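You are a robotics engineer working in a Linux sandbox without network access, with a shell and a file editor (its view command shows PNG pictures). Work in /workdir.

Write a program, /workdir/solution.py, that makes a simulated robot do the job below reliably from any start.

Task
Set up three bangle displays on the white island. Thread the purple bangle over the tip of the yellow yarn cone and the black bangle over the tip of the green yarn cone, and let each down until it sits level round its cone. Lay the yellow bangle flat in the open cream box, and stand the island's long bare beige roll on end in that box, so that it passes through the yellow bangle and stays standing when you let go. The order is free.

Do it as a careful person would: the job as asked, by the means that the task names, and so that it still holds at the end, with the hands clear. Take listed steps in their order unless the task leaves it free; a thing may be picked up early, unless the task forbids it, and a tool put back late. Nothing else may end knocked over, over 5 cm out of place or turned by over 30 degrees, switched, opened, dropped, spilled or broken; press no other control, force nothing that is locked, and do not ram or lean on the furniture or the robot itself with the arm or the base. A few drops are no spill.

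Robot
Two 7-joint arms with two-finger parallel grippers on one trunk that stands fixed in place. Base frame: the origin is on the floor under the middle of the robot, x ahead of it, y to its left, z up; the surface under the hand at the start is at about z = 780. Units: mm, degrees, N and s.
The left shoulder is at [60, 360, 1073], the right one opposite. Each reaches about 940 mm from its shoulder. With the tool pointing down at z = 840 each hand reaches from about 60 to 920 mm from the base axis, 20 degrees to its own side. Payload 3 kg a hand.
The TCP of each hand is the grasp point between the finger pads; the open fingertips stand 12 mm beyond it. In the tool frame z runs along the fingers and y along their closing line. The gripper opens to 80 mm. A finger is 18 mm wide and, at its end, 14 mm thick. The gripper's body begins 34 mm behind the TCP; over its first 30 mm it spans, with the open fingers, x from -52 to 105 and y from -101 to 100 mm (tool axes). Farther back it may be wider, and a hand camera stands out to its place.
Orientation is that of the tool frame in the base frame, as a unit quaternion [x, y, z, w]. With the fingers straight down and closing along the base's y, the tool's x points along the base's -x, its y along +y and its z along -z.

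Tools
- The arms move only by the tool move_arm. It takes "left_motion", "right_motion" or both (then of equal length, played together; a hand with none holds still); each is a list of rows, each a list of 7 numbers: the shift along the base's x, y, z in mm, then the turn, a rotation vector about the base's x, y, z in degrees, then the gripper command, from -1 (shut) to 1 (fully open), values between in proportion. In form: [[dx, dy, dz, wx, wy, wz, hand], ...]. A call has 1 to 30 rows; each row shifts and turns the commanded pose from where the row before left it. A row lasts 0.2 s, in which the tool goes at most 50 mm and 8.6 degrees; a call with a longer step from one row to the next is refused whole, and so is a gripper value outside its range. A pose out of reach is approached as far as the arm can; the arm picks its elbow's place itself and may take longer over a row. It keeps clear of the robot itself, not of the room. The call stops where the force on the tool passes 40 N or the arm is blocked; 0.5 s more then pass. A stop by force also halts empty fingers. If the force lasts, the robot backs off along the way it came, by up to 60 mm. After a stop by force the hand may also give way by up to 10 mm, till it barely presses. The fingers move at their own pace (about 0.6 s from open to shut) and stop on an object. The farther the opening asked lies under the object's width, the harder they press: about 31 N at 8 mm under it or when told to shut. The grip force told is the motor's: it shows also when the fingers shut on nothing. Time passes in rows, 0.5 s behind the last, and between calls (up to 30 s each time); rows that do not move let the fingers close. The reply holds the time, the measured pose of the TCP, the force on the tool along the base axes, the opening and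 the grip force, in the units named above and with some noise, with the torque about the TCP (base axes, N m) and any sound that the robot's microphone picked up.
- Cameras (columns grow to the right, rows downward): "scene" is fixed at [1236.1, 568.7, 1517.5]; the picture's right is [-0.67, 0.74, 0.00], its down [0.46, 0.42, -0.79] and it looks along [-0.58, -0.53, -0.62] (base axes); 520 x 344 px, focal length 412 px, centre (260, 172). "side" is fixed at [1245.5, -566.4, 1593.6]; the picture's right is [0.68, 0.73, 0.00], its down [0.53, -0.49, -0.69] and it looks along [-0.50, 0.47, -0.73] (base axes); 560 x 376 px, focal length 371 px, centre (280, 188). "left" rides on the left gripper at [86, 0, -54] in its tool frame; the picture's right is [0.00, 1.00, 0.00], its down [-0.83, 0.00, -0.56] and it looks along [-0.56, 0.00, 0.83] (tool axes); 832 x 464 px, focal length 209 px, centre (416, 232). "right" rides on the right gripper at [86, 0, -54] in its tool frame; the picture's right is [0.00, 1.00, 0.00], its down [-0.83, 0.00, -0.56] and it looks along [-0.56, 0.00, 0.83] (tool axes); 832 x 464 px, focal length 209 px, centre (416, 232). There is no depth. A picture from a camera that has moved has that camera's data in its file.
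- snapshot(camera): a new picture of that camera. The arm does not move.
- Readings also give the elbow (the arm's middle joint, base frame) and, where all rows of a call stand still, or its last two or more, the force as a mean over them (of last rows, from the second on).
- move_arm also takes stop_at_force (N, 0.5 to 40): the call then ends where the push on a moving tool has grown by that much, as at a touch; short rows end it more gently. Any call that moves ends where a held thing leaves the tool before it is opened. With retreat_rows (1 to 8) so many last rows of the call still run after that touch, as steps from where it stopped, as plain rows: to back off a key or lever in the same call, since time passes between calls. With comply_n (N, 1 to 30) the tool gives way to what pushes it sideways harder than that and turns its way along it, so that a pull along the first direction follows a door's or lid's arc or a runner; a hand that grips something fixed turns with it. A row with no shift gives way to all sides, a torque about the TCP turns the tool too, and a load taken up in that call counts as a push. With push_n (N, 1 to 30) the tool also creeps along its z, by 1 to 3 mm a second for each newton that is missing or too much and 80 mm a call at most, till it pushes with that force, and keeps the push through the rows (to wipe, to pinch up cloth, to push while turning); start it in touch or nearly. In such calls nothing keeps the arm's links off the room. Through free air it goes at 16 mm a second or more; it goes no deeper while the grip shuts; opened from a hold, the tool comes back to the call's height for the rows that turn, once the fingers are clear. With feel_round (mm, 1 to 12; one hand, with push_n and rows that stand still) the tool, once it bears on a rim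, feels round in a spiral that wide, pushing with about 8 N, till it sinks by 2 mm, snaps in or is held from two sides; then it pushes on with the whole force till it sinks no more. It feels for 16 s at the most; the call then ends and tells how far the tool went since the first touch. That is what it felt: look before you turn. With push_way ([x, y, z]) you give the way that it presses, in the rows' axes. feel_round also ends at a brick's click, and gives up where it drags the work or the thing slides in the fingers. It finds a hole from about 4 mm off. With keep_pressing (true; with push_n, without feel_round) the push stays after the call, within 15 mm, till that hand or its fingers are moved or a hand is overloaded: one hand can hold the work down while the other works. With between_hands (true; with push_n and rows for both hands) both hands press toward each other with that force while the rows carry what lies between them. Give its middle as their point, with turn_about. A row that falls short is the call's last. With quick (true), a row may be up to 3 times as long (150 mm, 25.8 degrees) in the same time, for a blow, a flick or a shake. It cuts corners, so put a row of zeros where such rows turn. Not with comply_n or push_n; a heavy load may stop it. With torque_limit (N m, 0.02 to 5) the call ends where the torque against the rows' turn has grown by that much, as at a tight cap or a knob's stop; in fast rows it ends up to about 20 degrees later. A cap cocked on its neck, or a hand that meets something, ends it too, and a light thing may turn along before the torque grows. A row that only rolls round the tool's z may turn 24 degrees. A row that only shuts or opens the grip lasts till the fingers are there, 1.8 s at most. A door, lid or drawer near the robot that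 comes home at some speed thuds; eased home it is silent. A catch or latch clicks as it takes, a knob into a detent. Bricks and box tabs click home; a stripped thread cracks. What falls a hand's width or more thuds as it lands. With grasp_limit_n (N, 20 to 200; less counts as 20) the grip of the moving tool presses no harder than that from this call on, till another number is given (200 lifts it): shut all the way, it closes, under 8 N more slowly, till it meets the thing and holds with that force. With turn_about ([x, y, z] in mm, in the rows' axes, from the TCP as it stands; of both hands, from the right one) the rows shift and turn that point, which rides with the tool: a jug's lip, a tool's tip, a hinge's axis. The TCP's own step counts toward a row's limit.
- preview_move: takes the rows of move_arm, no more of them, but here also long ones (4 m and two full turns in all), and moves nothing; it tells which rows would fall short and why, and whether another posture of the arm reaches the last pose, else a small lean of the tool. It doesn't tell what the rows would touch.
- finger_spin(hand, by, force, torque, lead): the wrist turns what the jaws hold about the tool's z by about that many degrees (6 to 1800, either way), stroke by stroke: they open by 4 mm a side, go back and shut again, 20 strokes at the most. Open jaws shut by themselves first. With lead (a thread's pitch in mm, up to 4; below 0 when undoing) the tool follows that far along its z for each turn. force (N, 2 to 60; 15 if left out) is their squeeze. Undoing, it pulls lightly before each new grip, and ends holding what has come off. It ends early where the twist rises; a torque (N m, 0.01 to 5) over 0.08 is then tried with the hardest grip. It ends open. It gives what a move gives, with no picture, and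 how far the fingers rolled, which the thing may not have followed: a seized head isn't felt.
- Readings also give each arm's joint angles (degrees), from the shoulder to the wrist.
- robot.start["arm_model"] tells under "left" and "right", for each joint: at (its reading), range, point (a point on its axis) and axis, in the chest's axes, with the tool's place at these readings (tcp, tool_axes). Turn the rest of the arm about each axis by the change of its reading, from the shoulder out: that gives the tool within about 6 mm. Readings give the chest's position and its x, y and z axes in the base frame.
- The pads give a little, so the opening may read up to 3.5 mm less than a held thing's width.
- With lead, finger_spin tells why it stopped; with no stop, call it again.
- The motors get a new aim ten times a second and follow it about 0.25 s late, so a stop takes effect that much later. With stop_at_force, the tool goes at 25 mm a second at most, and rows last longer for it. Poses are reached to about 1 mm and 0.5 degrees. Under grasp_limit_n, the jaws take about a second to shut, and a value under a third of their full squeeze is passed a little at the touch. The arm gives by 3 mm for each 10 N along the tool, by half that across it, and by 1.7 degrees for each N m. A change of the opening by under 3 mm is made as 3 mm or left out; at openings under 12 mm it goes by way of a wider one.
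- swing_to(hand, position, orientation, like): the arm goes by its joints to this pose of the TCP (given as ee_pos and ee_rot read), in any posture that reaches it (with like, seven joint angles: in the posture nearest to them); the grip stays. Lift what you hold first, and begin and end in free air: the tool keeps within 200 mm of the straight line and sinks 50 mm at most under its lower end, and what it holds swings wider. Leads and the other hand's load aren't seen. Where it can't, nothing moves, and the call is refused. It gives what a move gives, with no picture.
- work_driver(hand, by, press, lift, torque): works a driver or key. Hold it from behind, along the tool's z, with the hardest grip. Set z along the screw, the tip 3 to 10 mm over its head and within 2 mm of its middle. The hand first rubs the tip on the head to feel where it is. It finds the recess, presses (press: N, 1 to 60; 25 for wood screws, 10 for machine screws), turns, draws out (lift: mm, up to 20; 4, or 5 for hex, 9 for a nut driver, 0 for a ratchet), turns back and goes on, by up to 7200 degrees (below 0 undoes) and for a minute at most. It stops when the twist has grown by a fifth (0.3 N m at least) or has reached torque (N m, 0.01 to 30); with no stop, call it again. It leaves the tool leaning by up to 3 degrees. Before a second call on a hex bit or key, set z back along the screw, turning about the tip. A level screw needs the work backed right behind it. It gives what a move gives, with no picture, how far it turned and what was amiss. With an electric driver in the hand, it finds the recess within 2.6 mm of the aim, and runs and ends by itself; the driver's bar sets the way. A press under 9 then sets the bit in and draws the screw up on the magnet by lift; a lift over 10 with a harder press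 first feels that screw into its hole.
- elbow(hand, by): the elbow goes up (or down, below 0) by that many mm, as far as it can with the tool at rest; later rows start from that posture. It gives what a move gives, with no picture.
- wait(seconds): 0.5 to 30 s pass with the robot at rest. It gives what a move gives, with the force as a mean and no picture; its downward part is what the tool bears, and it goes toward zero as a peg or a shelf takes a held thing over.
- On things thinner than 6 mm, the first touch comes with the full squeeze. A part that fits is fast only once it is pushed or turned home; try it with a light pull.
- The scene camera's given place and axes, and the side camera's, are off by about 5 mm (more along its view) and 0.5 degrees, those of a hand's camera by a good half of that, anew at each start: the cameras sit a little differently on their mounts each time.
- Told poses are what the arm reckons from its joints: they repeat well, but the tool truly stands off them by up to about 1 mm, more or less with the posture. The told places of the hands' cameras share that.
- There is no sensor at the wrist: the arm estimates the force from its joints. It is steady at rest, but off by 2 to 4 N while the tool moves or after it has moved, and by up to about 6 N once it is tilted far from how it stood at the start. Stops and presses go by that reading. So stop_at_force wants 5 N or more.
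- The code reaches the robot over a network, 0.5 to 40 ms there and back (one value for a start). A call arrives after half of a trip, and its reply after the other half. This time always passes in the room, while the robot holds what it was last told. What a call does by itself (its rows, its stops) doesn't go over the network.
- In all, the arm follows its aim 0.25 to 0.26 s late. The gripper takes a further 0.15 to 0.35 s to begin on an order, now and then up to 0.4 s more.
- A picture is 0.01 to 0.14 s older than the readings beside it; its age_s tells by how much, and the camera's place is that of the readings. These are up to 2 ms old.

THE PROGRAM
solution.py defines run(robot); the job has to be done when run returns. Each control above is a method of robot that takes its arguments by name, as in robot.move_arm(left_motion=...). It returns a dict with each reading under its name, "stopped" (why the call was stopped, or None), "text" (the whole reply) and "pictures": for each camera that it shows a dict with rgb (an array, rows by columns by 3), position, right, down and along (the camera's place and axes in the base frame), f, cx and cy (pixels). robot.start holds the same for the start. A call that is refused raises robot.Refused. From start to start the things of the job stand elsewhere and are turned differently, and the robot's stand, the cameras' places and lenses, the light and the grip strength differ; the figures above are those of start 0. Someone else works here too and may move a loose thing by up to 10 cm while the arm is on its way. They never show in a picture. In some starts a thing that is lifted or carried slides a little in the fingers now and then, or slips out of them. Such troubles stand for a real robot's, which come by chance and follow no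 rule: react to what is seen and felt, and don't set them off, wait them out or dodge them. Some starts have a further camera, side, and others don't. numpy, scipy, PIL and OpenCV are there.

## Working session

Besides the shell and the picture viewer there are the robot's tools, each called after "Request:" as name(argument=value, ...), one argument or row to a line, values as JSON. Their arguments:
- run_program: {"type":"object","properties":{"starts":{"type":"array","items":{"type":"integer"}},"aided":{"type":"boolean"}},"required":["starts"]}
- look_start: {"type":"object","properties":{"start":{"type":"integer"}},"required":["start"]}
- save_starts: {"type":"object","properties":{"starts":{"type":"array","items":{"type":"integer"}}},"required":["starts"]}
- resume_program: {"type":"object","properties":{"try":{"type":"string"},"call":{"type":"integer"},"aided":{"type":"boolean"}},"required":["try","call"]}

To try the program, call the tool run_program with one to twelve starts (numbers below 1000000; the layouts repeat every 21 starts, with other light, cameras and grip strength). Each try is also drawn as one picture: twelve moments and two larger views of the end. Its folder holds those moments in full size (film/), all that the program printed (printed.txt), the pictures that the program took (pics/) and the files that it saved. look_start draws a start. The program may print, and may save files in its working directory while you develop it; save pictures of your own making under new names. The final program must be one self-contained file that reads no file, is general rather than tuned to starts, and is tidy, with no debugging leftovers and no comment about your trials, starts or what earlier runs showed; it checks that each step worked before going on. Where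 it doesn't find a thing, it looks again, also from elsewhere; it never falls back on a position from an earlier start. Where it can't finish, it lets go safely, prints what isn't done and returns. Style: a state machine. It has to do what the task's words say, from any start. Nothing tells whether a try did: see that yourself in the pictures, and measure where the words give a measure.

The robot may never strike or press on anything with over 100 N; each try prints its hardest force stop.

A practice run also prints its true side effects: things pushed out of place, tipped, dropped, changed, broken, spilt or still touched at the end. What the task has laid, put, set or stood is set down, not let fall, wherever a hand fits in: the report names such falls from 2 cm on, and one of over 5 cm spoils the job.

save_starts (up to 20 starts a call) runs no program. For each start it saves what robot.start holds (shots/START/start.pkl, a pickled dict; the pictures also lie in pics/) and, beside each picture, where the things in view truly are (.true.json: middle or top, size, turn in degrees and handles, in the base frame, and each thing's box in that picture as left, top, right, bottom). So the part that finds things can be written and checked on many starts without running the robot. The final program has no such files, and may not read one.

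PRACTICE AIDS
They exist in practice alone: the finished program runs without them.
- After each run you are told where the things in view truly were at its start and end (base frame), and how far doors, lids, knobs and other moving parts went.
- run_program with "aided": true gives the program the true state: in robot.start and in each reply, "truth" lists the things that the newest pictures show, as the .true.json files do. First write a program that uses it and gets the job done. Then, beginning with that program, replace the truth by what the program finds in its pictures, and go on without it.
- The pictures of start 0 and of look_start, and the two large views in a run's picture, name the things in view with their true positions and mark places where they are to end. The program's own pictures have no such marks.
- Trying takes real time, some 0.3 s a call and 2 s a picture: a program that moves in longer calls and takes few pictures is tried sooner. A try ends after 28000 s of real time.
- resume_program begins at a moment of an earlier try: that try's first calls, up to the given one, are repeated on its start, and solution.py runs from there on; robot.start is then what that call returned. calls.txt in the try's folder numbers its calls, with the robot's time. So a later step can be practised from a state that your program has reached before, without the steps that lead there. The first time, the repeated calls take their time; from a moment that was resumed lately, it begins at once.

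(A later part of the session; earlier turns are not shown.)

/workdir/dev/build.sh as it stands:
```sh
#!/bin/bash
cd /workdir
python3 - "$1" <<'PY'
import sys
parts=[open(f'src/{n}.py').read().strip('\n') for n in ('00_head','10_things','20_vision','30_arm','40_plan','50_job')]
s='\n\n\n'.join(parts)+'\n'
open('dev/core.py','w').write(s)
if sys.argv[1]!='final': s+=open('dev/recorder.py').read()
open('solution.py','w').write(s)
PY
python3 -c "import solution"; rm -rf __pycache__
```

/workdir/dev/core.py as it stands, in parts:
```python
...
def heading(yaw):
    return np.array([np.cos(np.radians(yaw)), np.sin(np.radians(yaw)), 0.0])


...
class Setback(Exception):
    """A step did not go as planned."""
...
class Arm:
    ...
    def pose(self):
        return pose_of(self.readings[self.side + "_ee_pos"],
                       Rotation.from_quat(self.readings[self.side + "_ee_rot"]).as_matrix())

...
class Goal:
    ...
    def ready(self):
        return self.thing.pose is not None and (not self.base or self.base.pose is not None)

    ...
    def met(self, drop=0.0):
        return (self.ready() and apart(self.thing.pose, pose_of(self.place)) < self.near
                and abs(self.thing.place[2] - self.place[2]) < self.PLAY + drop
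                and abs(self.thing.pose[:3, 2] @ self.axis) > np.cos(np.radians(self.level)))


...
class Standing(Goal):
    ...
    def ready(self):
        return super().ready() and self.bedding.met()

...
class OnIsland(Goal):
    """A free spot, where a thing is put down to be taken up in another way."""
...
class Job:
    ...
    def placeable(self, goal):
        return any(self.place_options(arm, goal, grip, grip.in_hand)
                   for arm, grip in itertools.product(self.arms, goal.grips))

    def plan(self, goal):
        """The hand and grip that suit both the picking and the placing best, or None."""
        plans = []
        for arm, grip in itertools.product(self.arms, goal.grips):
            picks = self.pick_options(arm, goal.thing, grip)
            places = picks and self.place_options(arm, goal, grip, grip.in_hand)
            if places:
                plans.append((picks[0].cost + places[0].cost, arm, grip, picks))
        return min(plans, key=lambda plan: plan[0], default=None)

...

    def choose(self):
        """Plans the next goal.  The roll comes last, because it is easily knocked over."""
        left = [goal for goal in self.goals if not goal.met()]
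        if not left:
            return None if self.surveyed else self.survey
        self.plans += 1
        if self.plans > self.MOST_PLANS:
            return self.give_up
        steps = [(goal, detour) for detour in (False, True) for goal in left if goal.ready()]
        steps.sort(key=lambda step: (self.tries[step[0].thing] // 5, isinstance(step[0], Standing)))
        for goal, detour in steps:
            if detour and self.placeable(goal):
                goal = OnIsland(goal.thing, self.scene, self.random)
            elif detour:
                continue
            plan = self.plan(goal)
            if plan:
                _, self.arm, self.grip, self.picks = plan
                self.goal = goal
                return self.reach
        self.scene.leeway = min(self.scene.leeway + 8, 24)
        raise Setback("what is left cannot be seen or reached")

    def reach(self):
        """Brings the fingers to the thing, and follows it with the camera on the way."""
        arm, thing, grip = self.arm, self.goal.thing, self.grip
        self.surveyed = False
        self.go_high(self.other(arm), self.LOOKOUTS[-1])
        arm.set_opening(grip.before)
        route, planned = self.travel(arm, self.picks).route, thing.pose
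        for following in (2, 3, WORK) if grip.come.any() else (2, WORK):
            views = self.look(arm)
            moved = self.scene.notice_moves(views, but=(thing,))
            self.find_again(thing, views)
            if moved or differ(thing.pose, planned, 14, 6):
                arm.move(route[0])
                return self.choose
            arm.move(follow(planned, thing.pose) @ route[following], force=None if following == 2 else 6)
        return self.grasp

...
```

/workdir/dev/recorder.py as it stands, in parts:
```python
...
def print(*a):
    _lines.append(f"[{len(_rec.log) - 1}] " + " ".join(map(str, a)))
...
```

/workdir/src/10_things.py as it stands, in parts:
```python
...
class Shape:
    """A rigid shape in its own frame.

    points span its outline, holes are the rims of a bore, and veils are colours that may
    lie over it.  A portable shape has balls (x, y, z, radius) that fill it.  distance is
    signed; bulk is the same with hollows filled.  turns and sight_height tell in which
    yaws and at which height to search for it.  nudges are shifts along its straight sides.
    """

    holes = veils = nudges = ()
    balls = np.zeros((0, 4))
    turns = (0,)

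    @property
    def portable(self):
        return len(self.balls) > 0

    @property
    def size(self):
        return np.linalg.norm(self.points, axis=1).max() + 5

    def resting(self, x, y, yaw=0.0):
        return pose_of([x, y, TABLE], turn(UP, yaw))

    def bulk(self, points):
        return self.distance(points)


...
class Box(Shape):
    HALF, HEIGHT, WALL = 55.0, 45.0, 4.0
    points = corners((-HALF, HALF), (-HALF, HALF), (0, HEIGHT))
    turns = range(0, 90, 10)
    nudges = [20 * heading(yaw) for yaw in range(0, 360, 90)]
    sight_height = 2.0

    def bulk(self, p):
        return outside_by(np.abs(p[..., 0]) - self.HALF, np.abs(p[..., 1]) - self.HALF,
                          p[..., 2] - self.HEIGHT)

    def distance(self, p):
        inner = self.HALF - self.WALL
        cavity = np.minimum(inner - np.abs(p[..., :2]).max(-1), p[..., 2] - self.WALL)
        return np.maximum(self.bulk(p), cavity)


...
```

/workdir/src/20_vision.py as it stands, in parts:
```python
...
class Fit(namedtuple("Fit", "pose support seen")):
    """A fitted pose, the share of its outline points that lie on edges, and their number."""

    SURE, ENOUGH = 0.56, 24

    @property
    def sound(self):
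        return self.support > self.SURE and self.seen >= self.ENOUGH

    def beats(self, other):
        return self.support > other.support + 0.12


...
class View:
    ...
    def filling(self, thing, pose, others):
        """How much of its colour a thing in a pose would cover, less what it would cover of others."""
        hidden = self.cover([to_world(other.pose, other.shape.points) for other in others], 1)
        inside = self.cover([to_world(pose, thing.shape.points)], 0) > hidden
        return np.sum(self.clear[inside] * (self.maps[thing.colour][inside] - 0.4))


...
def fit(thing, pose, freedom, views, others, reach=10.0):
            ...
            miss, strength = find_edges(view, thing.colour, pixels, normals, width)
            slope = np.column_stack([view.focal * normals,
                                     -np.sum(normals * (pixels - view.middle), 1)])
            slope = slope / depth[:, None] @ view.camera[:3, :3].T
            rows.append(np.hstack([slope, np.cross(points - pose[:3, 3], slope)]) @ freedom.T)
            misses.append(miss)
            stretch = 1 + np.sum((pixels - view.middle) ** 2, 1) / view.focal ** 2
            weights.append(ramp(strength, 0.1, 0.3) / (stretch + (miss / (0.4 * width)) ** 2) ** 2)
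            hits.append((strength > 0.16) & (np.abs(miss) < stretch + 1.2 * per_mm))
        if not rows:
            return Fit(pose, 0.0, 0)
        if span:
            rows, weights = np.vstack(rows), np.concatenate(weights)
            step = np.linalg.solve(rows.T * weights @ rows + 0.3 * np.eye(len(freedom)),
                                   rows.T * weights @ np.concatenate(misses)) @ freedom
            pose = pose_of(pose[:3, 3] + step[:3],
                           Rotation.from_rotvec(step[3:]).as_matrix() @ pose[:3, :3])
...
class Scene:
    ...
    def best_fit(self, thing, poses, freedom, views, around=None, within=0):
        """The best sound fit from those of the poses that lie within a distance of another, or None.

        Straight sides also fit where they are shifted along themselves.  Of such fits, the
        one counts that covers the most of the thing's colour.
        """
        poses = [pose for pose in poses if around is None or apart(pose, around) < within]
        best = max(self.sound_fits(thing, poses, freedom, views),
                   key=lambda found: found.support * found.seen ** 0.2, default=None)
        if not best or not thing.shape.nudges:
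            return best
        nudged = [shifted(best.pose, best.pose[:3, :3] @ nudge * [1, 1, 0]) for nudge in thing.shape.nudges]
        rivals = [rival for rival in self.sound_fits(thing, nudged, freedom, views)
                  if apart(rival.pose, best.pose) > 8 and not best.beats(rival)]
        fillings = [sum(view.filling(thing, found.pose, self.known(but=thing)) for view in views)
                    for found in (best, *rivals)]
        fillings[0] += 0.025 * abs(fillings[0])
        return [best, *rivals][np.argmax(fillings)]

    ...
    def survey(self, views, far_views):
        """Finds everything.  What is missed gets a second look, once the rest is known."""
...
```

```bash
cd /workdir; python3 - <<'E'
p='src/10_things.py'; s=open(p).read()
old=s[s.index('    """A rigid shape in its own frame.'):s.index("    @property\n    def portable")]
new='''    """A rigid shape in its own frame.

    points span its outline, which may seem off by its slack; holes are the rims of a bore,
    and veils are colours that may lie over it.  A portable shape has balls (x, y, z, radius)
    that fill it.  distance is signed; bulk is the same with hollows filled.  turns and
    sight_height tell in which yaws and at which height to search for it, and nudges are
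    shifts along its straight sides.
    """

    holes = veils = nudges = ()
    balls = np.zeros((0, 4))
    turns = (0,)
    slack = 1.2

'''
s=s.replace(old,new)
s=s.replace('''    nudges = [20 * heading(yaw) for yaw in range(0, 360, 90)]
''','''    nudges = [20 * heading(yaw) for yaw in range(0, 360, 90)]
    slack = 3.0                 # bright light washes out the rim
''')
open(p,'w').write(s)
p='src/20_vision.py'; s=open(p).read()
s=s.replace("stretch + 1.2 * per_mm","stretch + thing.shape.slack * per_mm")
open(p,'w').write(s)
E
dev/build.sh; time dev/py dev/shake.py '01[45]_*'; time dev/py dev/evalt.py '01[45]_*' | grep -v 'roll e.*tilt 90/'
```

```text
purple bangle 132 lost 0 wrong 0
yellow cone 82 lost 0 wrong 0
black bangle 150 lost 0 wrong 0
green cone 78 lost 2 wrong 0
yellow bangle 96 lost 0 wrong 0
box 94 lost 4 wrong 3
roll 98 lost 0 wrong 8
[('79', 146, 'roll', 69, np.float64(10.0)), ('80', 85, 'green cone', 31, inf), ('80', 85, 'green cone', 87, inf), ('80', 118, 'box', 19, np.float64(7.0)), ('80', 125, 'box', 22, np.float64(7.0)), ('81', 149, 'roll', 32, np.float64(15.0)), ('84', 105, 'roll', 32, np.float64(12.0)), ('84', 105, 'roll', 87, np.float64(11.0)), ('83', 168, 'box', 78, inf), ('92', 113, 'box', 89, inf), ('93', 116, 'box', 89, inf), ('94', 145, 'roll', 57, np.float64(17.0)), ('96', 198, 'box', 32, np.float64(13.0)), ('96', 198, 'box', 55, inf), ('96', 349, 'roll', 35, np.float64(28.0)), ('96', 349, 'roll', 86, np.float64(28.0)), ('97', 150, 'roll', 35, np.float64(19.0))]
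again   black bangle  n 25 xy 1.9/4.0 z 1.0 tilt 4.0 sup 0.92/0.70
again   box           n 25 xy 1.7/3.5 z 0.0 tilt 0.0 sup 0.99/0.97
again   green cone    n 25 xy 2.5/5.3 z 0.0 tilt 0.0 sup 0.81/0.61
again   purple bangle n 25 xy 2.0/3.8 z 2.0 tilt 5.0 sup 0.77/0.67
again   roll          n 25 xy 1.3/4.0 z 0.0 tilt 63.0 sup 0.98/0.93
again   yellow bangle n 25 xy 1.8/5.1 z 0.0 tilt 0.0 sup 0.91/0.79
again   yellow cone   n 25 xy 1.9/3.8 z 0.0 tilt 0.0 sup 0.89/0.82
base    box           n 65 xy 1.0/6.8 z 0.0 tilt 0.0 sup 0.99/0.81
base    green cone    n 52 xy 0.7/1.7 z 0.0 tilt 0.0 sup 0.89/0.32
base    yellow bangle n 59 xy 2.3/5.8 z 1.4 tilt 4.3 sup 0.94/0.67
base    yellow cone   n 61 xy 0.7/2.2 z 0.0 tilt 0.0 sup 0.96/0.65
held    black bangle  n 77 xy 0.6/2.2 z 2.1 tilt 6.3 sup 1.00/0.91
held    purple bangle n 81 xy 0.8/2.6 z 1.7 tilt 4.9 sup 1.00/0.99
held    roll          n 59 xy 1.2/2.9 z 6.8 tilt 1.1 sup 0.84/0.68
held    yellow bangle n 87 xy 1.0/6.8 z 9.5 tilt 12.7 sup 0.96/0.39
reach   black bangle  n 77 xy 0.6/1.4 z 0.0 tilt 0.0 sup 0.97/0.72
reach   purple bangle n 66 xy 0.6/1.9 z 0.0 tilt 0.0 sup 1.00/1.00
reach   roll          n 49 xy 1.2/6.9 z 0.0 tilt 72.0 sup 0.94/0.86
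reach   yellow bangle n 48 xy 0.8/1.6 z 0.0 tilt 0.0 sup 0.98/0.84
release black bangle  n 20 xy 0.6/1.1 z 1.0 tilt 4.0 sup 1.00/0.96
release purple bangle n 20 xy 0.8/2.6 z 2.0 tilt 5.0 sup 1.00/0.94
release roll          n 20 xy 5.4/13.4 z 10.0 tilt 56.0 sup 0.86/0.73
release yellow bangle n 21 xy 0.9/2.1 z 0.0 tilt 0.0 sup 0.95/0.84
survey  black bangle  n 20 xy 1.8/4.0 z 0.0 tilt 0.0 sup 0.99/0.95
survey  box           n 20 xy 1.5/2.9 z 0.0 tilt 0.0 sup 0.99/0.96
survey  green cone    n 20 xy 1.5/3.5 z 0.0 tilt 0.0 sup 0.87/0.74
survey  purple bangle n 20 xy 1.8/3.4 z 0.0 tilt 0.0 sup 0.99/0.92
survey  roll          n 20 xy 1.8/4.9 z 0.0 tilt 0.0 sup 0.94/0.70
survey  yellow bangle n 20 xy 1.5/3.5 z 0.0 tilt 0.0 sup 0.97/0.92
survey  yellow cone   n 20 xy 1.7/3.4 z 0.0 tilt 0.0 sup 0.92/0.87
70:172 held yellow bangle e[-1.1 -0.1  4.4] tilt 11/0 s0.91 n126
74:101 base green cone LOST
74:140 held yellow bangle e[1.3 0.8 4.9] tilt 11/0 s0.89 n128
74:172 base yellow bangle e[-0.2 -1.9  0. ] tilt 0/0 s0.67 n42
74:181 release roll e[ 4.  -4.5  0. ] tilt 0/0 s0.75 n84
79:94 base green cone LOST
79:129 held yellow bangle e[ 1.8 -1.1  4.9] tilt 10/0 s0.88 n97
79:172 release roll e[ 9.2  1.5 -3.2] tilt 6/0 s0.89 n80
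80:118 base box e[-6.6  1.8  0. ] tilt 0/0 s0.81 n136
80:129 held yellow bangle e[-0.2  0.3  5.3] tilt 12/0 s0.96 n115
81:185 again purple bangle e[ 1.4  0.6 -2. ] tilt 0/5 s0.67 n284
81:92 base green cone e[0.2 0.4 0. ] tilt 0/0 s0.62 n98
81:132 held yellow bangle e[ 6.2 -2.9 -2.6] tilt 0/0 s0.82 n45
81:174 release roll e[ 6.5 -4.2  0. ] tilt 0/0 s0.94 n81
82:93 base green cone LOST
82:162 held roll e[-0.1  1.   6.8] tilt 0/0 s0.88 n104
84:89 held yellow bangle e[-0.5  1.2  9.5] tilt 0/0 s0.39 n84
84:132 release roll e[ 3.1 -7.5  0. ] tilt 0/0 s0.79 n75
84:291 base green cone e[ 0.1 -0.5  0. ] tilt 0/0 s0.52 n106
83:211 again purple bangle e[ 1.   2.3 -1. ] tilt 0/2 s0.67 n288
83:56 base yellow cone e[0.5 0.6 0. ] tilt 0/0 s0.65 n112
85:91 base green cone e[-0.4  0.3  0. ] tilt 0/0 s0.60 n50
86:96 base green cone e[ 0.  -0.4  0. ] tilt 0/0 s0.61 n127
86:171 release roll e[12.8 -3.9 -5.8] tilt 1/0 s0.90 n81
87:90 base green cone LOST
88:185 again green cone e[0.4 3.2 0. ] tilt 0/0 s0.61 n125
88:92 base green cone e[0.2 0.2 0. ] tilt 0/0 s0.48 n91
88:129 held yellow bangle e[-1.6 -3.   6.9] tilt 13/0 s0.88 n108
89:94 base green cone e[ 0.1 -0.7  0. ] tilt 0/0 s0.32 n110
89:133 held yellow bangle e[-2.   0.5  5.5] tilt 11/0 s0.91 n75
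90:92 base green cone LOST
90:166 release roll e[ 5.9 -3.6  0. ] tilt 0/0 s0.94 n81
92:174 again purple bangle e[ 1.8 -1.3 -1. ] tilt 0/0 s0.67 n260
92:90 base green cone LOST
92:121 held yellow bangle e[-0.8  0.3  4.8] tilt 11/0 s0.95 n116
93:91 base green cone e[-0.6 -0.3  0. ] tilt 0/0 s0.52 n85
93:124 held yellow bangle e[-1.5  0.3  4.7] tilt 12/0 s0.97 n122
93:164 release roll e[ 5.2  3.8 -5.4] tilt 9/0 s0.87 n79
94:93 base green cone e[ 0.4 -0.1  0. ] tilt 0/0 s0.49 n105
96:135 base green cone e[0.4 0.7 0. ] tilt 0/0 s0.53 n43
96:198 base box LOST
96:374 release roll e[  9.4  -1.6 -10. ] tilt 4/0 s1.00 n59
97:184 again green cone e[ 2.2 -4.2  0. ] tilt 0/0 s0.67 n120
97:86 held black bangle e[ 0.9 -2.   1. ] tilt 6/0 s1.00 n120
97:174 release roll e[ 3.5 11.7  0. ] tilt 0/0 s0.80 n79
real	0m44.856s
user	1m20.170s
sys	0m0.575s

real	2m59.821s
user	2m59.325s
sys	0m1.060s
```

```bash
cd /workdir; python3 - <<'E'
p='src/50_job.py'; s=open(p).read()
old=s[s.index("    def choose(self):"):s.index("    def reach(self):")]
new='''    def choose(self):
        """Plans the next goal.  The job ends only on a fresh survey."""
        left = [goal for goal in self.goals if not goal.met()]
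        if not left:
            return None if self.surveyed else self.survey
        self.plans += 1
        if self.plans > self.MOST_PLANS:
            return self.give_up
        for goal in self.candidates(left):
            plan = self.plan(goal)
            if plan:
                _, self.arm, self.grip, self.picks = plan
                self.goal = goal
                return self.reach
        self.scene.leeway = min(self.scene.leeway + 8, 24)
        raise Setback("what is left cannot be seen or reached")

'''
s=s.replace(old,new)
s=s.replace('''    def plan(self, goal):
''','''    def candidates(self, left):
        """The goals in the order in which to try them, and after them detours over a free spot.

        The roll waits for the others, because it is easily knocked over.  A thing that has
        failed often goes to the back.
        """
        steps = [(goal, detour) for detour in (False, True) for goal in left if goal.ready()]
        steps.sort(key=lambda step: (self.tries[step[0].thing] // 5, isinstance(step[0], Standing)))
        for goal, detour in steps:
            if not detour:
                yield goal
            elif self.placeable(goal):
                yield OnIsland(goal.thing, self.scene, self.random)

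    def plan(self, goal):
''')
open(p,'w').write(s)
p='src/20_vision.py'; s=open(p).read()
s=s.replace('''"""How much of its colour a thing in a pose would cover, less what it would cover of others."""''','''"""By how much a thing's own colour prevails in the pixels that it would cover in a pose."""''')
s=s.replace('''        Straight sides also fit where they are shifted along themselves.  Of such fits, the
        one counts that covers the most of the thing's colour.
''','''        Straight sides also fit where they are shifted along themselves, so a shifted fit
        takes its place if that is plainly better filled with the thing's colour.
''')
open(p,'w').write(s)
E
dev/build.sh; python3 -m pyflakes dev/core.py; awk 'length>110' dev/core.py; python3 - <<'E'
import ast,re
s=open('/workdir/dev/core.py').read(); t=ast.parse(s)
names=set()
for n in ast.walk(t):
    if isinstance(n,(ast.FunctionDef,ast.ClassDef)): names.add(n.name)
    elif isinstance(n,ast.Name) and isinstance(n.ctx,ast.Store): names.add(n.id)
    elif isinstance(n,ast.Attribute) and isinstance(n.ctx,ast.Store): names.add(n.attr)
print([n for n in names if len(re.findall(r'\b'+n+r'\b',s))<2])
E
```

```text
[]
python3.13: No module named pyflakes
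```

Request:
run_program(
  starts=[301,302,303,304,305,306,307,308,309,310,311,312],
  aided=true,
)

```text
start 301: the program ran to its end; ended at 358 s after 244 calls; force stops 0; side effects: none; picture: runs/016_start301/film.png
truly, at the start (base frame, mm): bangle middle [684.0, 97.0, 788.0], turned 71.0 degrees; yarn cone middle [802.0, -144.0, 847.0], turned -164.0 degrees; bangle middle [661.0, -305.0, 788.0], turned 116.0 degrees; yarn cone middle [861.0, -428.0, 847.0], turned 15.0 degrees; bangle middle [612.0, 210.0, 788.0], turned 8.0 degrees; small gift box middle [852.0, 11.0, 802.0], turned -9.0 degrees; bracelet roll middle [565.0, -150.0, 801.0], turned -90.0 degrees; bangle middle [585.0, -450.0, 788.0], turned -90.0 degrees
truly, at the end (base frame, mm): bangle middle [802.0, -144.0, 878.0], turned -21.0 degrees; yarn cone middle [802.0, -144.0, 847.0], turned -164.0 degrees; bangle middle [861.0, -428.0, 878.0], turned 70.0 degrees; yarn cone middle [861.0, -428.0, 847.0], turned 15.0 degrees; bangle middle [852.0, 10.0, 792.0], turned -110.0 degrees; small gift box middle [852.0, 11.0, 802.0], turned -9.0 degrees; bracelet roll middle [854.0, 12.0, 919.0], turned -168.0 degrees
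truly, parts that move: snap press lever turns from 0 (shut) to 48 (open) degrees: -0 at the start, -0 to -0 on the way, -0 at the end; snap press ram slides from 0 (shut) to 40 (open) mm: -0 at the start, -0 to -0 on the way, -0 at the end; island bracelet drawer slides from 0 (shut) to 336 (open) mm: 0 at the start, 0 to 0 on the way, 0 at the end; island shell drawer slides from 0 (shut) to 336 (open) mm: 0 at the start, 0 to 0 on the way, 0 at the end; hat stretcher crank turns from 0 (shut) to 360 (open) degrees: 0 at the start, 0 to 0 on the way, 0 at the end; island ribbon drawer slides from 0 (shut) to 336 (open) mm: 0 at the start, 0 to 0 on the way, 0 at the end; hat stretcher block slides from -22 (shut) to 0 (open) mm: 0 at the start, 0 to 0 on the way, 0 at the end; hat stretcher nut slides from -1 (shut) to 26 (open) mm: 0 at the start, 0 to 0 on the way, 0 at the end
[113] Setback: the yellow bangle is not where it was.

start 302: the program ran to its end; ended at 342 s after 242 calls; force stops 0; side effects: none; picture: runs/016_start302/film.png
truly, at the start (base frame, mm): bangle middle [834.0, 393.0, 788.0], turned 23.0 degrees; yarn cone middle [873.0, 238.0, 847.0], turned -170.0 degrees; bangle middle [618.0, -304.0, 788.0], turned -86.0 degrees; yarn cone middle [816.0, -308.0, 847.0], turned -102.0 degrees; bangle middle [710.0, 318.0, 788.0], turned 154.0 degrees; small gift box middle [809.0, 52.0, 802.0], turned -165.0 degrees; bracelet roll middle [522.0, -194.0, 801.0], turned 91.0 degrees; bangle middle [546.0, -400.0, 788.0], turned -90.0 degrees
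truly, at the end (base frame, mm): bangle middle [873.0, 238.0, 878.0], turned 22.0 degrees; yarn cone middle [872.0, 238.0, 847.0], turned -170.0 degrees; bangle middle [817.0, -308.0, 877.0], turned -29.0 degrees; yarn cone middle [817.0, -308.0, 847.0], turned -103.0 degrees; bangle middle [810.0, 52.0, 792.0], turned 139.0 degrees; small gift box middle [809.0, 52.0, 802.0], turned -165.0 degrees; bracelet roll middle [810.0, 55.0, 919.0], turned 54.0 degrees; snap press lever middle [888.0, -590.0, 1100.0], turned to -0.0 degrees (shut 0.0, open 48.0)
truly, parts that move: snap press lever turns from 0 (shut) to 48 (open) degrees: -0 at the start, -0 to -0 on the way, -0 at the end; snap press ram slides from 0 (shut) to 40 (open) mm: -0 at the start, -0 to -0 on the way, -0 at the end; island bracelet drawer slides from 0 (shut) to 336 (open) mm: 0 at the start, 0 to 0 on the way, 0 at the end; island shell drawer slides from 0 (shut) to 336 (open) mm: 0 at the start, 0 to 0 on the way, 0 at the end; hat stretcher crank turns from 0 (shut) to 360 (open) degrees: 0 at the start, 0 to 0 on the way, 0 at the end; island ribbon drawer slides from 0 (shut) to 336 (open) mm: 0 at the start, 0 to 0 on the way, 0 at the end; hat stretcher block slides from -22 (shut) to 0 (open) mm: 0 at the start, 0 to 0 on the way, 0 at the end; hat stretcher nut slides from -1 (shut) to 26 (open) mm: 0 at the start, 0 to 0 on the way, 0 at the end
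[142] Setback: the roll is not in the right hand.

start 303: the program ran to its end; ended at 282 s after 195 calls; force stops 0; side effects: none; picture: runs/016_start303/film.png
truly, at the start (base frame, mm): bangle middle [719.0, 230.0, 788.0], turned 57.0 degrees; yarn cone middle [839.0, 223.0, 847.0], turned 146.0 degrees; bangle middle [627.0, -202.0, 788.0], turned -26.0 degrees; yarn cone middle [682.0, -379.0, 847.0], turned -69.0 degrees; bangle middle [525.0, 345.0, 788.0], turned 92.0 degrees; small gift box middle [789.0, -6.0, 802.0], turned 159.0 degrees; bracelet roll middle [540.0, 18.0, 801.0], turned -141.0 degrees; bangle middle [580.0, -310.0, 788.0], turned -90.0 degrees
truly, at the end (base frame, mm): bangle middle [839.0, 223.0, 878.0], turned 52.0 degrees; yarn cone middle [839.0, 223.0, 847.0], turned 146.0 degrees; bangle middle [682.0, -380.0, 877.0], turned -41.0 degrees; yarn cone middle [682.0, -380.0, 847.0], turned -70.0 degrees; bangle middle [788.0, -6.0, 792.0], turned 1.0 degrees; small gift box middle [789.0, -6.0, 802.0], turned 159.0 degrees; bracelet roll middle [788.0, -5.0, 919.0], turned -5.0 degrees; snap press lever middle [888.0, -540.0, 1100.0], turned to -0.0 degrees (shut 0.0, open 48.0)
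truly, parts that move: snap press lever turns from 0 (shut) to 48 (open) degrees: -0 at the start, -0 to -0 on the way, -0 at the end; snap press ram slides from 0 (shut) to 40 (open) mm: -0 at the start, -0 to -0 on the way, -0 at the end; island bracelet drawer slides from 0 (shut) to 336 (open) mm: 0 at the start, 0 to 0 on the way, 0 at the end; island shell drawer slides from 0 (shut) to 336 (open) mm: 0 at the start, 0 to 0 on the way, 0 at the end; island ribbon drawer slides from 0 (shut) to 336 (open) mm: 0 at the start, 0 to 0 on the way, 0 at the end; hat stretcher crank turns from 0 (shut) to 360 (open) degrees: 0 at the start, 0 to 0 on the way, 0 at the end

start 304: the program ran to its end; ended at 295 s after 201 calls; force stops 0; side effects: none; picture: runs/016_start304/film.png
truly, at the start (base frame, mm): bangle middle [665.0, 466.0, 788.0], turned 83.0 degrees; yarn cone middle [635.0, 315.0, 847.0], turned -36.0 degrees; bangle middle [526.0, -487.0, 788.0], turned 51.0 degrees; yarn cone middle [739.0, -425.0, 847.0], turned -74.0 degrees; bangle middle [673.0, 192.0, 788.0], turned -147.0 degrees; small gift box middle [651.0, 20.0, 802.0], turned -23.0 degrees; bracelet roll middle [698.0, -142.0, 801.0], turned -2.0 degrees; bangle middle [529.0, -350.0, 788.0], turned -90.0 degrees; snap press lever middle [888.0, -540.0, 1100.0], turned to -0.0 degrees (shut 0.0, open 48.0); snap press ram middle [890.0, -540.0, 925.0], slid to -0.0 (shut 0.0, open 40.0); leather tab middle [730.0, -520.0, 782.0], turned -84.0 degrees; leather tab middle [775.0, -520.0, 782.0], turned -90.0 degrees; island bracelet drawer middle [616.0, 408.0, 653.0], slid to 0.0 (shut 0.0, open 336.0)
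truly, at the end (base frame, mm): bangle middle [635.0, 315.0, 876.0], turned 69.0 degrees; yarn cone middle [635.0, 315.0, 847.0], turned -35.0 degrees; bangle middle [739.0, -425.0, 877.0], turned -27.0 degrees; yarn cone middle [739.0, -425.0, 847.0], turned -74.0 degrees; bangle middle [651.0, 21.0, 792.0], turned -146.0 degrees; small gift box middle [651.0, 20.0, 802.0], turned -23.0 degrees; bracelet roll middle [652.0, 22.0, 919.0], turned -11.0 degrees; snap press lever middle [888.0, -540.0, 1100.0], turned to -0.0 degrees (shut 0.0, open 48.0)
truly, parts that move: snap press lever turns from 0 (shut) to 48 (open) degrees: -0 at the start, -0 to -0 on the way, -0 at the end; snap press ram slides from 0 (shut) to 40 (open) mm: -0 at the start, -0 to -0 on the way, -0 at the end; island bracelet drawer slides from 0 (shut) to 336 (open) mm: 0 at the start, 0 to 0 on the way, 0 at the end; island shell drawer slides from 0 (shut) to 336 (open) mm: 0 at the start, 0 to 0 on the way, 0 at the end; island ribbon drawer slides from 0 (shut) to 336 (open) mm: 0 at the start, 0 to 0 on the way, 0 at the end; hat stretcher crank turns from 0 (shut) to 360 (open) degrees: 0 at the start, 0 to 0 on the way, 0 at the end; hat stretcher block slides from -22 (shut) to 0 (open) mm: 0 at the start, 0 to 0 on the way, 0 at the end; hat stretcher nut slides from -1 (shut) to 26 (open) mm: 0 at the start, 0 to 0 on the way, 0 at the end

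start 305: the program ran to its end; ended at 321 s after 219 calls; force stops 0; side effects: none; picture: runs/016_start305/film.png
truly, at the start (base frame, mm): bangle middle [842.0, 312.0, 788.0], turned 100.0 degrees; yarn cone middle [709.0, 173.0, 847.0], turned 179.0 degrees; bangle middle [638.0, -128.0, 788.0], turned -83.0 degrees; yarn cone middle [924.0, -425.0, 847.0], turned 127.0 degrees; bangle middle [542.0, 287.0, 788.0], turned -24.0 degrees; small gift box middle [571.0, -273.0, 802.0], turned 173.0 degrees; bracelet roll middle [471.0, -228.0, 801.0], turned -90.0 degrees; bangle middle [580.0, -430.0, 788.0], turned -90.0 degrees
truly, at the end (base frame, mm): bangle middle [709.0, 173.0, 878.0], turned 55.0 degrees; yarn cone middle [709.0, 173.0, 847.0], turned 179.0 degrees; bangle middle [924.0, -425.0, 876.0], turned -24.0 degrees; yarn cone middle [924.0, -425.0, 847.0], turned 127.0 degrees; bangle middle [610.0, -235.0, 792.0], turned 78.0 degrees; small gift box middle [609.0, -234.0, 802.0], turned 173.0 degrees; bracelet roll middle [613.0, -233.0, 919.0], turned -160.0 degrees; snap press lever middle [888.0, -590.0, 1100.0], turned to -0.0 degrees (shut 0.0, open 48.0)
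truly, parts that move: snap press lever turns from 0 (shut) to 48 (open) degrees: -0 at the start, -0 to -0 on the way, -0 at the end; snap press ram slides from 0 (shut) to 40 (open) mm: -0 at the start, -0 to -0 on the way, -0 at the end; island bracelet drawer slides from 0 (shut) to 336 (open) mm: 0 at the start, 0 to 0 on the way, 0 at the end; island shell drawer slides from 0 (shut) to 336 (open) mm: 0 at the start, 0 to 0 on the way, 0 at the end; hat stretcher crank turns from 0 (shut) to 360 (open) degrees: 0 at the start, 0 to 0 on the way, 0 at the end; hat stretcher block slides from -22 (shut) to 0 (open) mm: 0 at the start, 0 to 0 on the way, 0 at the end; hat stretcher nut slides from -1 (shut) to 26 (open) mm: 0 at the start, 0 to 0 on the way, 0 at the end; island ribbon drawer slides from 0 (shut) to 336 (open) mm: 0 at the start, 0 to 0 on the way, 0 at the end

start 306: the program ran to its end; ended at 285 s after 207 calls; force stops 0; side effects: none; picture: runs/016_start306/film.png
truly, at the start (base frame, mm): bangle middle [667.0, 330.0, 788.0], turned 14.0 degrees; yarn cone middle [861.0, 149.0, 847.0], turned 131.0 degrees; bangle middle [875.0, -374.0, 788.0], turned -30.0 degrees; yarn cone middle [845.0, -536.0, 847.0], turned 24.0 degrees; bangle middle [501.0, 35.0, 788.0], turned 28.0 degrees; small gift box middle [855.0, -184.0, 802.0], turned 10.0 degrees; bracelet roll middle [571.0, -183.0, 801.0], turned 100.0 degrees; bangle middle [621.0, -450.0, 788.0], turned -90.0 degrees
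truly, at the end (base frame, mm): bangle middle [861.0, 149.0, 876.0], turned -20.0 degrees; yarn cone middle [861.0, 149.0, 847.0], turned 130.0 degrees; bangle middle [845.0, -535.0, 879.0], turned -27.0 degrees; yarn cone middle [845.0, -536.0, 847.0], turned 24.0 degrees; bangle middle [855.0, -184.0, 792.0], turned 71.0 degrees; small gift box middle [855.0, -184.0, 802.0], turned 10.0 degrees; bracelet roll middle [854.0, -180.0, 919.0], turned -95.0 degrees
truly, parts that move: snap press lever turns from 0 (shut) to 48 (open) degrees: -0 at the start, -0 to -0 on the way, -0 at the end; snap press ram slides from 0 (shut) to 40 (open) mm: -0 at the start, -0 to -0 on the way, -0 at the end; island bracelet drawer slides from 0 (shut) to 336 (open) mm: 0 at the start, 0 to 0 on the way, 0 at the end; island shell drawer slides from 0 (shut) to 336 (open) mm: 0 at the start, 0 to 0 on the way, 0 at the end; hat stretcher crank turns from 0 (shut) to 360 (open) degrees: 0 at the start, 0 to 0 on the way, 0 at the end; hat stretcher block slides from -22 (shut) to 0 (open) mm: 0 at the start, 0 to 0 on the way, 0 at the end; hat stretcher nut slides from -1 (shut) to 26 (open) mm: 0 at the start, 0 to 0 on the way, 0 at the end

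start 307: the program ran to its end; ended at 360 s after 257 calls; force stops 0; side effects: none; picture: runs/016_start307/film.png
truly, at the start (base frame, mm): bangle middle [780.0, 336.0, 788.0], turned -86.0 degrees; yarn cone middle [635.0, 288.0, 847.0], turned -161.0 degrees; bangle middle [773.0, -119.0, 788.0], turned 8.0 degrees; yarn cone middle [659.0, -144.0, 847.0], turned 85.0 degrees; bangle middle [492.0, 313.0, 788.0], turned -27.0 degrees; small gift box middle [676.0, 17.0, 802.0], turned -169.0 degrees; bracelet roll middle [479.0, 106.0, 801.0], turned 85.0 degrees; bangle middle [530.0, -350.0, 788.0], turned -90.0 degrees
truly, at the end (base frame, mm): bangle middle [635.0, 288.0, 876.0], turned -102.0 degrees; yarn cone middle [635.0, 288.0, 847.0], turned -161.0 degrees; bangle middle [659.0, -144.0, 876.0], turned 39.0 degrees; yarn cone middle [659.0, -144.0, 847.0], turned 84.0 degrees; bangle middle [676.0, 17.0, 792.0], turned -47.0 degrees; small gift box middle [676.0, 17.0, 802.0], turned -169.0 degrees; bracelet roll middle [677.0, 16.0, 919.0], turned 107.0 degrees; snap press lever middle [888.0, -540.0, 1100.0], turned to -0.0 degrees (shut 0.0, open 48.0)
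truly, parts that move: snap press lever turns from 0 (shut) to 48 (open) degrees: -0 at the start, -0 to -0 on the way, -0 at the end; snap press ram slides from 0 (shut) to 40 (open) mm: -0 at the start, -0 to -0 on the way, -0 at the end; island bracelet drawer slides from 0 (shut) to 336 (open) mm: 0 at the start, 0 to 0 on the way, 0 at the end; island shell drawer slides from 0 (shut) to 336 (open) mm: 0 at the start, 0 to 0 on the way, 0 at the end; hat stretcher crank turns from 0 (shut) to 360 (open) degrees: 0 at the start, 0 to 0 on the way, 0 at the end; hat stretcher block slides from -22 (shut) to 0 (open) mm: 0 at the start, 0 to 0 on the way, 0 at the end; island ribbon drawer slides from 0 (shut) to 336 (open) mm: 0 at the start, 0 to 0 on the way, 0 at the end
[91] Setback: the black bangle is not in the right hand.

start 308: the program ran to its end; ended at 357 s after 247 calls; force stops 0; side effects: none; picture: runs/016_start308/film.png
truly, at the start (base frame, mm): bangle middle [765.0, 252.0, 788.0], turned -46.0 degrees; yarn cone middle [906.0, 338.0, 847.0], turned -18.0 degrees; bangle middle [586.0, -156.0, 788.0], turned -180.0 degrees; yarn cone middle [834.0, -302.0, 847.0], turned -173.0 degrees; bangle middle [510.0, 113.0, 788.0], turned -149.0 degrees; small gift box middle [774.0, -49.0, 802.0], turned -144.0 degrees; bracelet roll middle [475.0, -100.0, 801.0], turned -95.0 degrees; bangle middle [511.0, -350.0, 788.0], turned -90.0 degrees; leather tab middle [730.0, -520.0, 782.0], turned -84.0 degrees; snap press lever middle [888.0, -540.0, 1100.0], turned to -0.0 degrees (shut 0.0, open 48.0); leather tab middle [775.0, -520.0, 782.0], turned -90.0 degrees; snap press ram middle [890.0, -540.0, 925.0], slid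 to -0.0 (shut 0.0, open 40.0); island ribbon drawer middle [616.0, -418.0, 653.0], slid to 0.0 (shut 0.0, open 336.0)
truly, at the end (base frame, mm): bangle middle [906.0, 339.0, 878.0], turned -68.0 degrees; yarn cone middle [906.0, 339.0, 847.0], turned -19.0 degrees; bangle middle [834.0, -302.0, 878.0], turned 118.0 degrees; yarn cone middle [834.0, -302.0, 847.0], turned -173.0 degrees; bangle middle [775.0, -49.0, 792.0], turned 108.0 degrees; small gift box middle [774.0, -49.0, 802.0], turned -144.0 degrees; bracelet roll middle [776.0, -48.0, 919.0], turned 81.0 degrees; snap press lever middle [888.0, -540.0, 1100.0], turned to -0.0 degrees (shut 0.0, open 48.0)
truly, parts that move: snap press lever turns from 0 (shut) to 48 (open) degrees: -0 at the start, -0 to -0 on the way, -0 at the end; snap press ram slides from 0 (shut) to 40 (open) mm: -0 at the start, -0 to -0 on the way, -0 at the end; island ribbon drawer slides from 0 (shut) to 336 (open) mm: 0 at the start, 0 to 0 on the way, 0 at the end; island bracelet drawer slides from 0 (shut) to 336 (open) mm: 0 at the start, 0 to 0 on the way, 0 at the end; island shell drawer slides from 0 (shut) to 336 (open) mm: 0 at the start, 0 to 0 on the way, 0 at the end; hat stretcher crank turns from 0 (shut) to 360 (open) degrees: 0 at the start, 0 to 0 on the way, 0 at the end; hat stretcher block slides from -22 (shut) to 0 (open) mm: 0 at the start, 0 to 0 on the way, 0 at the end; hat stretcher nut slides from -1 (shut) to 26 (open) mm: 0 at the start, 0 to 0 on the way, 0 at the end
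[147] Setback: the roll is not in the left hand.

start 309: the program ran to its end; ended at 319 s after 225 calls; force stops 0; side effects: none; picture: runs/016_start309/film.png
truly, at the start (base frame, mm): bangle middle [679.0, 195.0, 788.0], turned 108.0 degrees; yarn cone middle [817.0, 254.0, 847.0], turned 82.0 degrees; bangle middle [654.0, -257.0, 788.0], turned -128.0 degrees; yarn cone middle [918.0, -315.0, 847.0], turned -67.0 degrees; bangle middle [644.0, 412.0, 788.0], turned -54.0 degrees; small gift box middle [795.0, 93.0, 802.0], turned -1.0 degrees; bracelet roll middle [446.0, 109.0, 801.0], turned -71.0 degrees; bangle middle [530.0, -297.0, 788.0], turned -90.0 degrees; snap press lever middle [838.0, -440.0, 1100.0], turned to -0.0 degrees (shut 0.0, open 48.0); snap press ram middle [840.0, -440.0, 925.0], slid to -0.0 (shut 0.0, open 40.0); leather tab middle [680.0, -420.0, 782.0], turned -84.0 degrees; leather tab middle [725.0, -420.0, 782.0], turned -90.0 degrees
truly, at the end (base frame, mm): bangle middle [817.0, 254.0, 878.0], turned 151.0 degrees; yarn cone middle [817.0, 254.0, 847.0], turned 82.0 degrees; bangle middle [918.0, -315.0, 878.0], turned -86.0 degrees; yarn cone middle [918.0, -315.0, 847.0], turned -68.0 degrees; bangle middle [796.0, 93.0, 792.0], turned -58.0 degrees; small gift box middle [795.0, 93.0, 802.0], turned -1.0 degrees; bracelet roll middle [795.0, 95.0, 919.0], turned -62.0 degrees; snap press lever middle [838.0, -440.0, 1100.0], turned to -0.0 degrees (shut 0.0, open 48.0)
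truly, parts that move: snap press lever turns from 0 (shut) to 48 (open) degrees: -0 at the start, -0 to -0 on the way, -0 at the end; snap press ram slides from 0 (shut) to 40 (open) mm: -0 at the start, -0 to -0 on the way, -0 at the end; island shell drawer slides from 0 (shut) to 336 (open) mm: 0 at the start, 0 to 0 on the way, 0 at the end; island bracelet drawer slides from 0 (shut) to 336 (open) mm: 0 at the start, 0 to 0 on the way, 0 at the end; hat stretcher crank turns from 0 (shut) to 360 (open) degrees: 0 at the start, 0 to 0 on the way, 0 at the end; hat stretcher block slides from -22 (shut) to 0 (open) mm: 0 at the start, 0 to 0 on the way, 0 at the end; island ribbon drawer slides from 0 (shut) to 336 (open) mm: 0 at the start, 0 to 0 on the way, 0 at the end; hat stretcher nut slides from -1 (shut) to 26 (open) mm: 0 at the start, 0 to 0 on the way, 0 at the end
[142] Setback: what is left cannot be seen or reached.

start 310: the program ran to its end; ended at 290 s after 198 calls; force stops 0; side effects: none; picture: runs/016_start310/film.png
truly, at the start (base frame, mm): bangle middle [654.0, 241.0, 788.0], turned -11.0 degrees; yarn cone middle [942.0, 298.0, 847.0], turned -62.0 degrees; bangle middle [834.0, -221.0, 788.0], turned 96.0 degrees; yarn cone middle [663.0, -292.0, 847.0], turned 70.0 degrees; bangle middle [552.0, 129.0, 788.0], turned 95.0 degrees; small gift box middle [736.0, 76.0, 802.0], turned -1.0 degrees; bracelet roll middle [470.0, 0.0, 801.0], turned -90.0 degrees; snap press lever middle [888.0, -490.0, 1100.0], turned to -0.0 degrees (shut 0.0, open 48.0); bangle middle [490.0, -300.0, 788.0], turned -90.0 degrees; snap press ram middle [890.0, -490.0, 925.0], slid to -0.0 (shut 0.0, open 40.0); leather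 tab middle [730.0, -470.0, 782.0], turned -84.0 degrees
truly, at the end (base frame, mm): bangle middle [942.0, 298.0, 878.0], turned 93.0 degrees; yarn cone middle [942.0, 298.0, 847.0], turned -61.0 degrees; bangle middle [663.0, -293.0, 878.0], turned 66.0 degrees; yarn cone middle [663.0, -293.0, 847.0], turned 70.0 degrees; bangle middle [736.0, 76.0, 792.0], turned 155.0 degrees; small gift box middle [736.0, 76.0, 802.0], turned -1.0 degrees; bracelet roll middle [738.0, 77.0, 919.0], turned 23.0 degrees; snap press lever middle [888.0, -490.0, 1100.0], turned to -0.0 degrees (shut 0.0, open 48.0)
truly, parts that move: snap press lever turns from 0 (shut) to 48 (open) degrees: -0 at the start, -0 to -0 on the way, -0 at the end; snap press ram slides from 0 (shut) to 40 (open) mm: -0 at the start, -0 to -0 on the way, -0 at the end; island bracelet drawer slides from 0 (shut) to 336 (open) mm: 0 at the start, 0 to 0 on the way, 0 at the end; island shell drawer slides from 0 (shut) to 336 (open) mm: 0 at the start, 0 to 0 on the way, 0 at the end; hat stretcher crank turns from 0 (shut) to 360 (open) degrees: 0 at the start, 0 to 0 on the way, 0 at the end; hat stretcher block slides from -22 (shut) to 0 (open) mm: 0 at the start, 0 to 0 on the way, 0 at the end; island ribbon drawer slides from 0 (shut) to 336 (open) mm: 0 at the start, 0 to 0 on the way, 0 at the end

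start 311: the program ran to its end; ended at 435 s after 297 calls; force stops 0; side effects: none; picture: runs/016_start311/film.png
truly, at the start (base frame, mm): bangle middle [887.0, 384.0, 788.0], turned 130.0 degrees; yarn cone middle [866.0, 197.0, 847.0], turned -12.0 degrees; bangle middle [752.0, -402.0, 788.0], turned -3.0 degrees; yarn cone middle [715.0, -207.0, 847.0], turned -94.0 degrees; bangle middle [735.0, 99.0, 788.0], turned 106.0 degrees; small gift box middle [837.0, -139.0, 802.0], turned -171.0 degrees; bracelet roll middle [607.0, -156.0, 801.0], turned 96.0 degrees; bangle middle [610.0, -350.0, 788.0], turned -90.0 degrees; leather tab middle [730.0, -520.0, 782.0], turned -84.0 degrees; snap press lever middle [888.0, -540.0, 1100.0], turned to -0.0 degrees (shut 0.0, open 48.0); leather tab middle [775.0, -520.0, 782.0], turned -90.0 degrees; island ribbon drawer middle [616.0, -418.0, 653.0], slid to 0.0 (shut 0.0, open 336.0)
truly, at the end (base frame, mm): bangle middle [867.0, 197.0, 878.0], turned 142.0 degrees; yarn cone middle [866.0, 197.0, 847.0], turned -12.0 degrees; bangle middle [715.0, -207.0, 877.0], turned 12.0 degrees; yarn cone middle [715.0, -207.0, 847.0], turned -94.0 degrees; bangle middle [845.0, -136.0, 792.0], turned 106.0 degrees; small gift box middle [837.0, -139.0, 802.0], turned -171.0 degrees; bracelet roll middle [843.0, -138.0, 919.0], turned 69.0 degrees; snap press lever middle [888.0, -540.0, 1100.0], turned to -0.0 degrees (shut 0.0, open 48.0)
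truly, parts that move: snap press lever turns from 0 (shut) to 48 (open) degrees: -0 at the start, -0 to -0 on the way, -0 at the end; island ribbon drawer slides from 0 (shut) to 336 (open) mm: 0 at the start, 0 to 0 on the way, 0 at the end; snap press ram slides from 0 (shut) to 40 (open) mm: -0 at the start, -0 to -0 on the way, -0 at the end; island bracelet drawer slides from 0 (shut) to 336 (open) mm: 0 at the start, 0 to 0 on the way, 0 at the end; island shell drawer slides from 0 (shut) to 336 (open) mm: 0 at the start, 0 to 0 on the way, 0 at the end; hat stretcher crank turns from 0 (shut) to 360 (open) degrees: 0 at the start, 0 to 0 on the way, 0 at the end; hat stretcher block slides from -22 (shut) to 0 (open) mm: 0 at the start, 0 to 0 on the way, 0 at the end
[41] Setback: the purple bangle is not in the left hand.
[204] Setback: the yellow bangle is out of place.

start 312: the program ran to its end; ended at 289 s after 197 calls; force stops 0; side effects: none; picture: runs/016_start312/film.png
truly, at the start (base frame, mm): bangle middle [796.0, 176.0, 788.0], turned 180.0 degrees; yarn cone middle [871.0, -40.0, 847.0], turned -165.0 degrees; bangle middle [868.0, -428.0, 788.0], turned 0.0 degrees; yarn cone middle [660.0, -249.0, 847.0], turned -105.0 degrees; bangle middle [634.0, 279.0, 788.0], turned 158.0 degrees; small gift box middle [723.0, -28.0, 802.0], turned 7.0 degrees; bracelet roll middle [497.0, -245.0, 801.0], turned -81.0 degrees; bangle middle [580.0, -444.0, 788.0], turned -90.0 degrees
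truly, at the end (base frame, mm): bangle middle [871.0, -40.0, 879.0], turned -128.0 degrees; yarn cone middle [871.0, -41.0, 847.0], turned -164.0 degrees; bangle middle [660.0, -249.0, 876.0], turned -29.0 degrees; yarn cone middle [660.0, -249.0, 847.0], turned -104.0 degrees; bangle middle [724.0, -27.0, 792.0], turned 171.0 degrees; small gift box middle [723.0, -28.0, 802.0], turned 7.0 degrees; bracelet roll middle [723.0, -28.0, 919.0], turned 49.0 degrees; snap press lever middle [888.0, -590.0, 1100.0], turned to -0.0 degrees (shut 0.0, open 48.0)
truly, parts that move: snap press lever turns from 0 (shut) to 48 (open) degrees: -0 at the start, -0 to -0 on the way, -0 at the end; snap press ram slides from 0 (shut) to 40 (open) mm: -0 at the start, -0 to -0 on the way, -0 at the end; island bracelet drawer slides from 0 (shut) to 336 (open) mm: 0 at the start, 0 to 0 on the way, 0 at the end; island shell drawer slides from 0 (shut) to 336 (open) mm: 0 at the start, 0 to 0 on the way, 0 at the end; hat stretcher crank turns from 0 (shut) to 360 (open) degrees: 0 at the start, 0 to 0 on the way, 0 at the end; hat stretcher nut slides from -1 (shut) to 26 (open) mm: 0 at the start, 0 to 0 on the way, 0 at the end; hat stretcher block slides from -22 (shut) to 0 (open) mm: 0 at the start, 0 to 0 on the way, 0 at the end
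```

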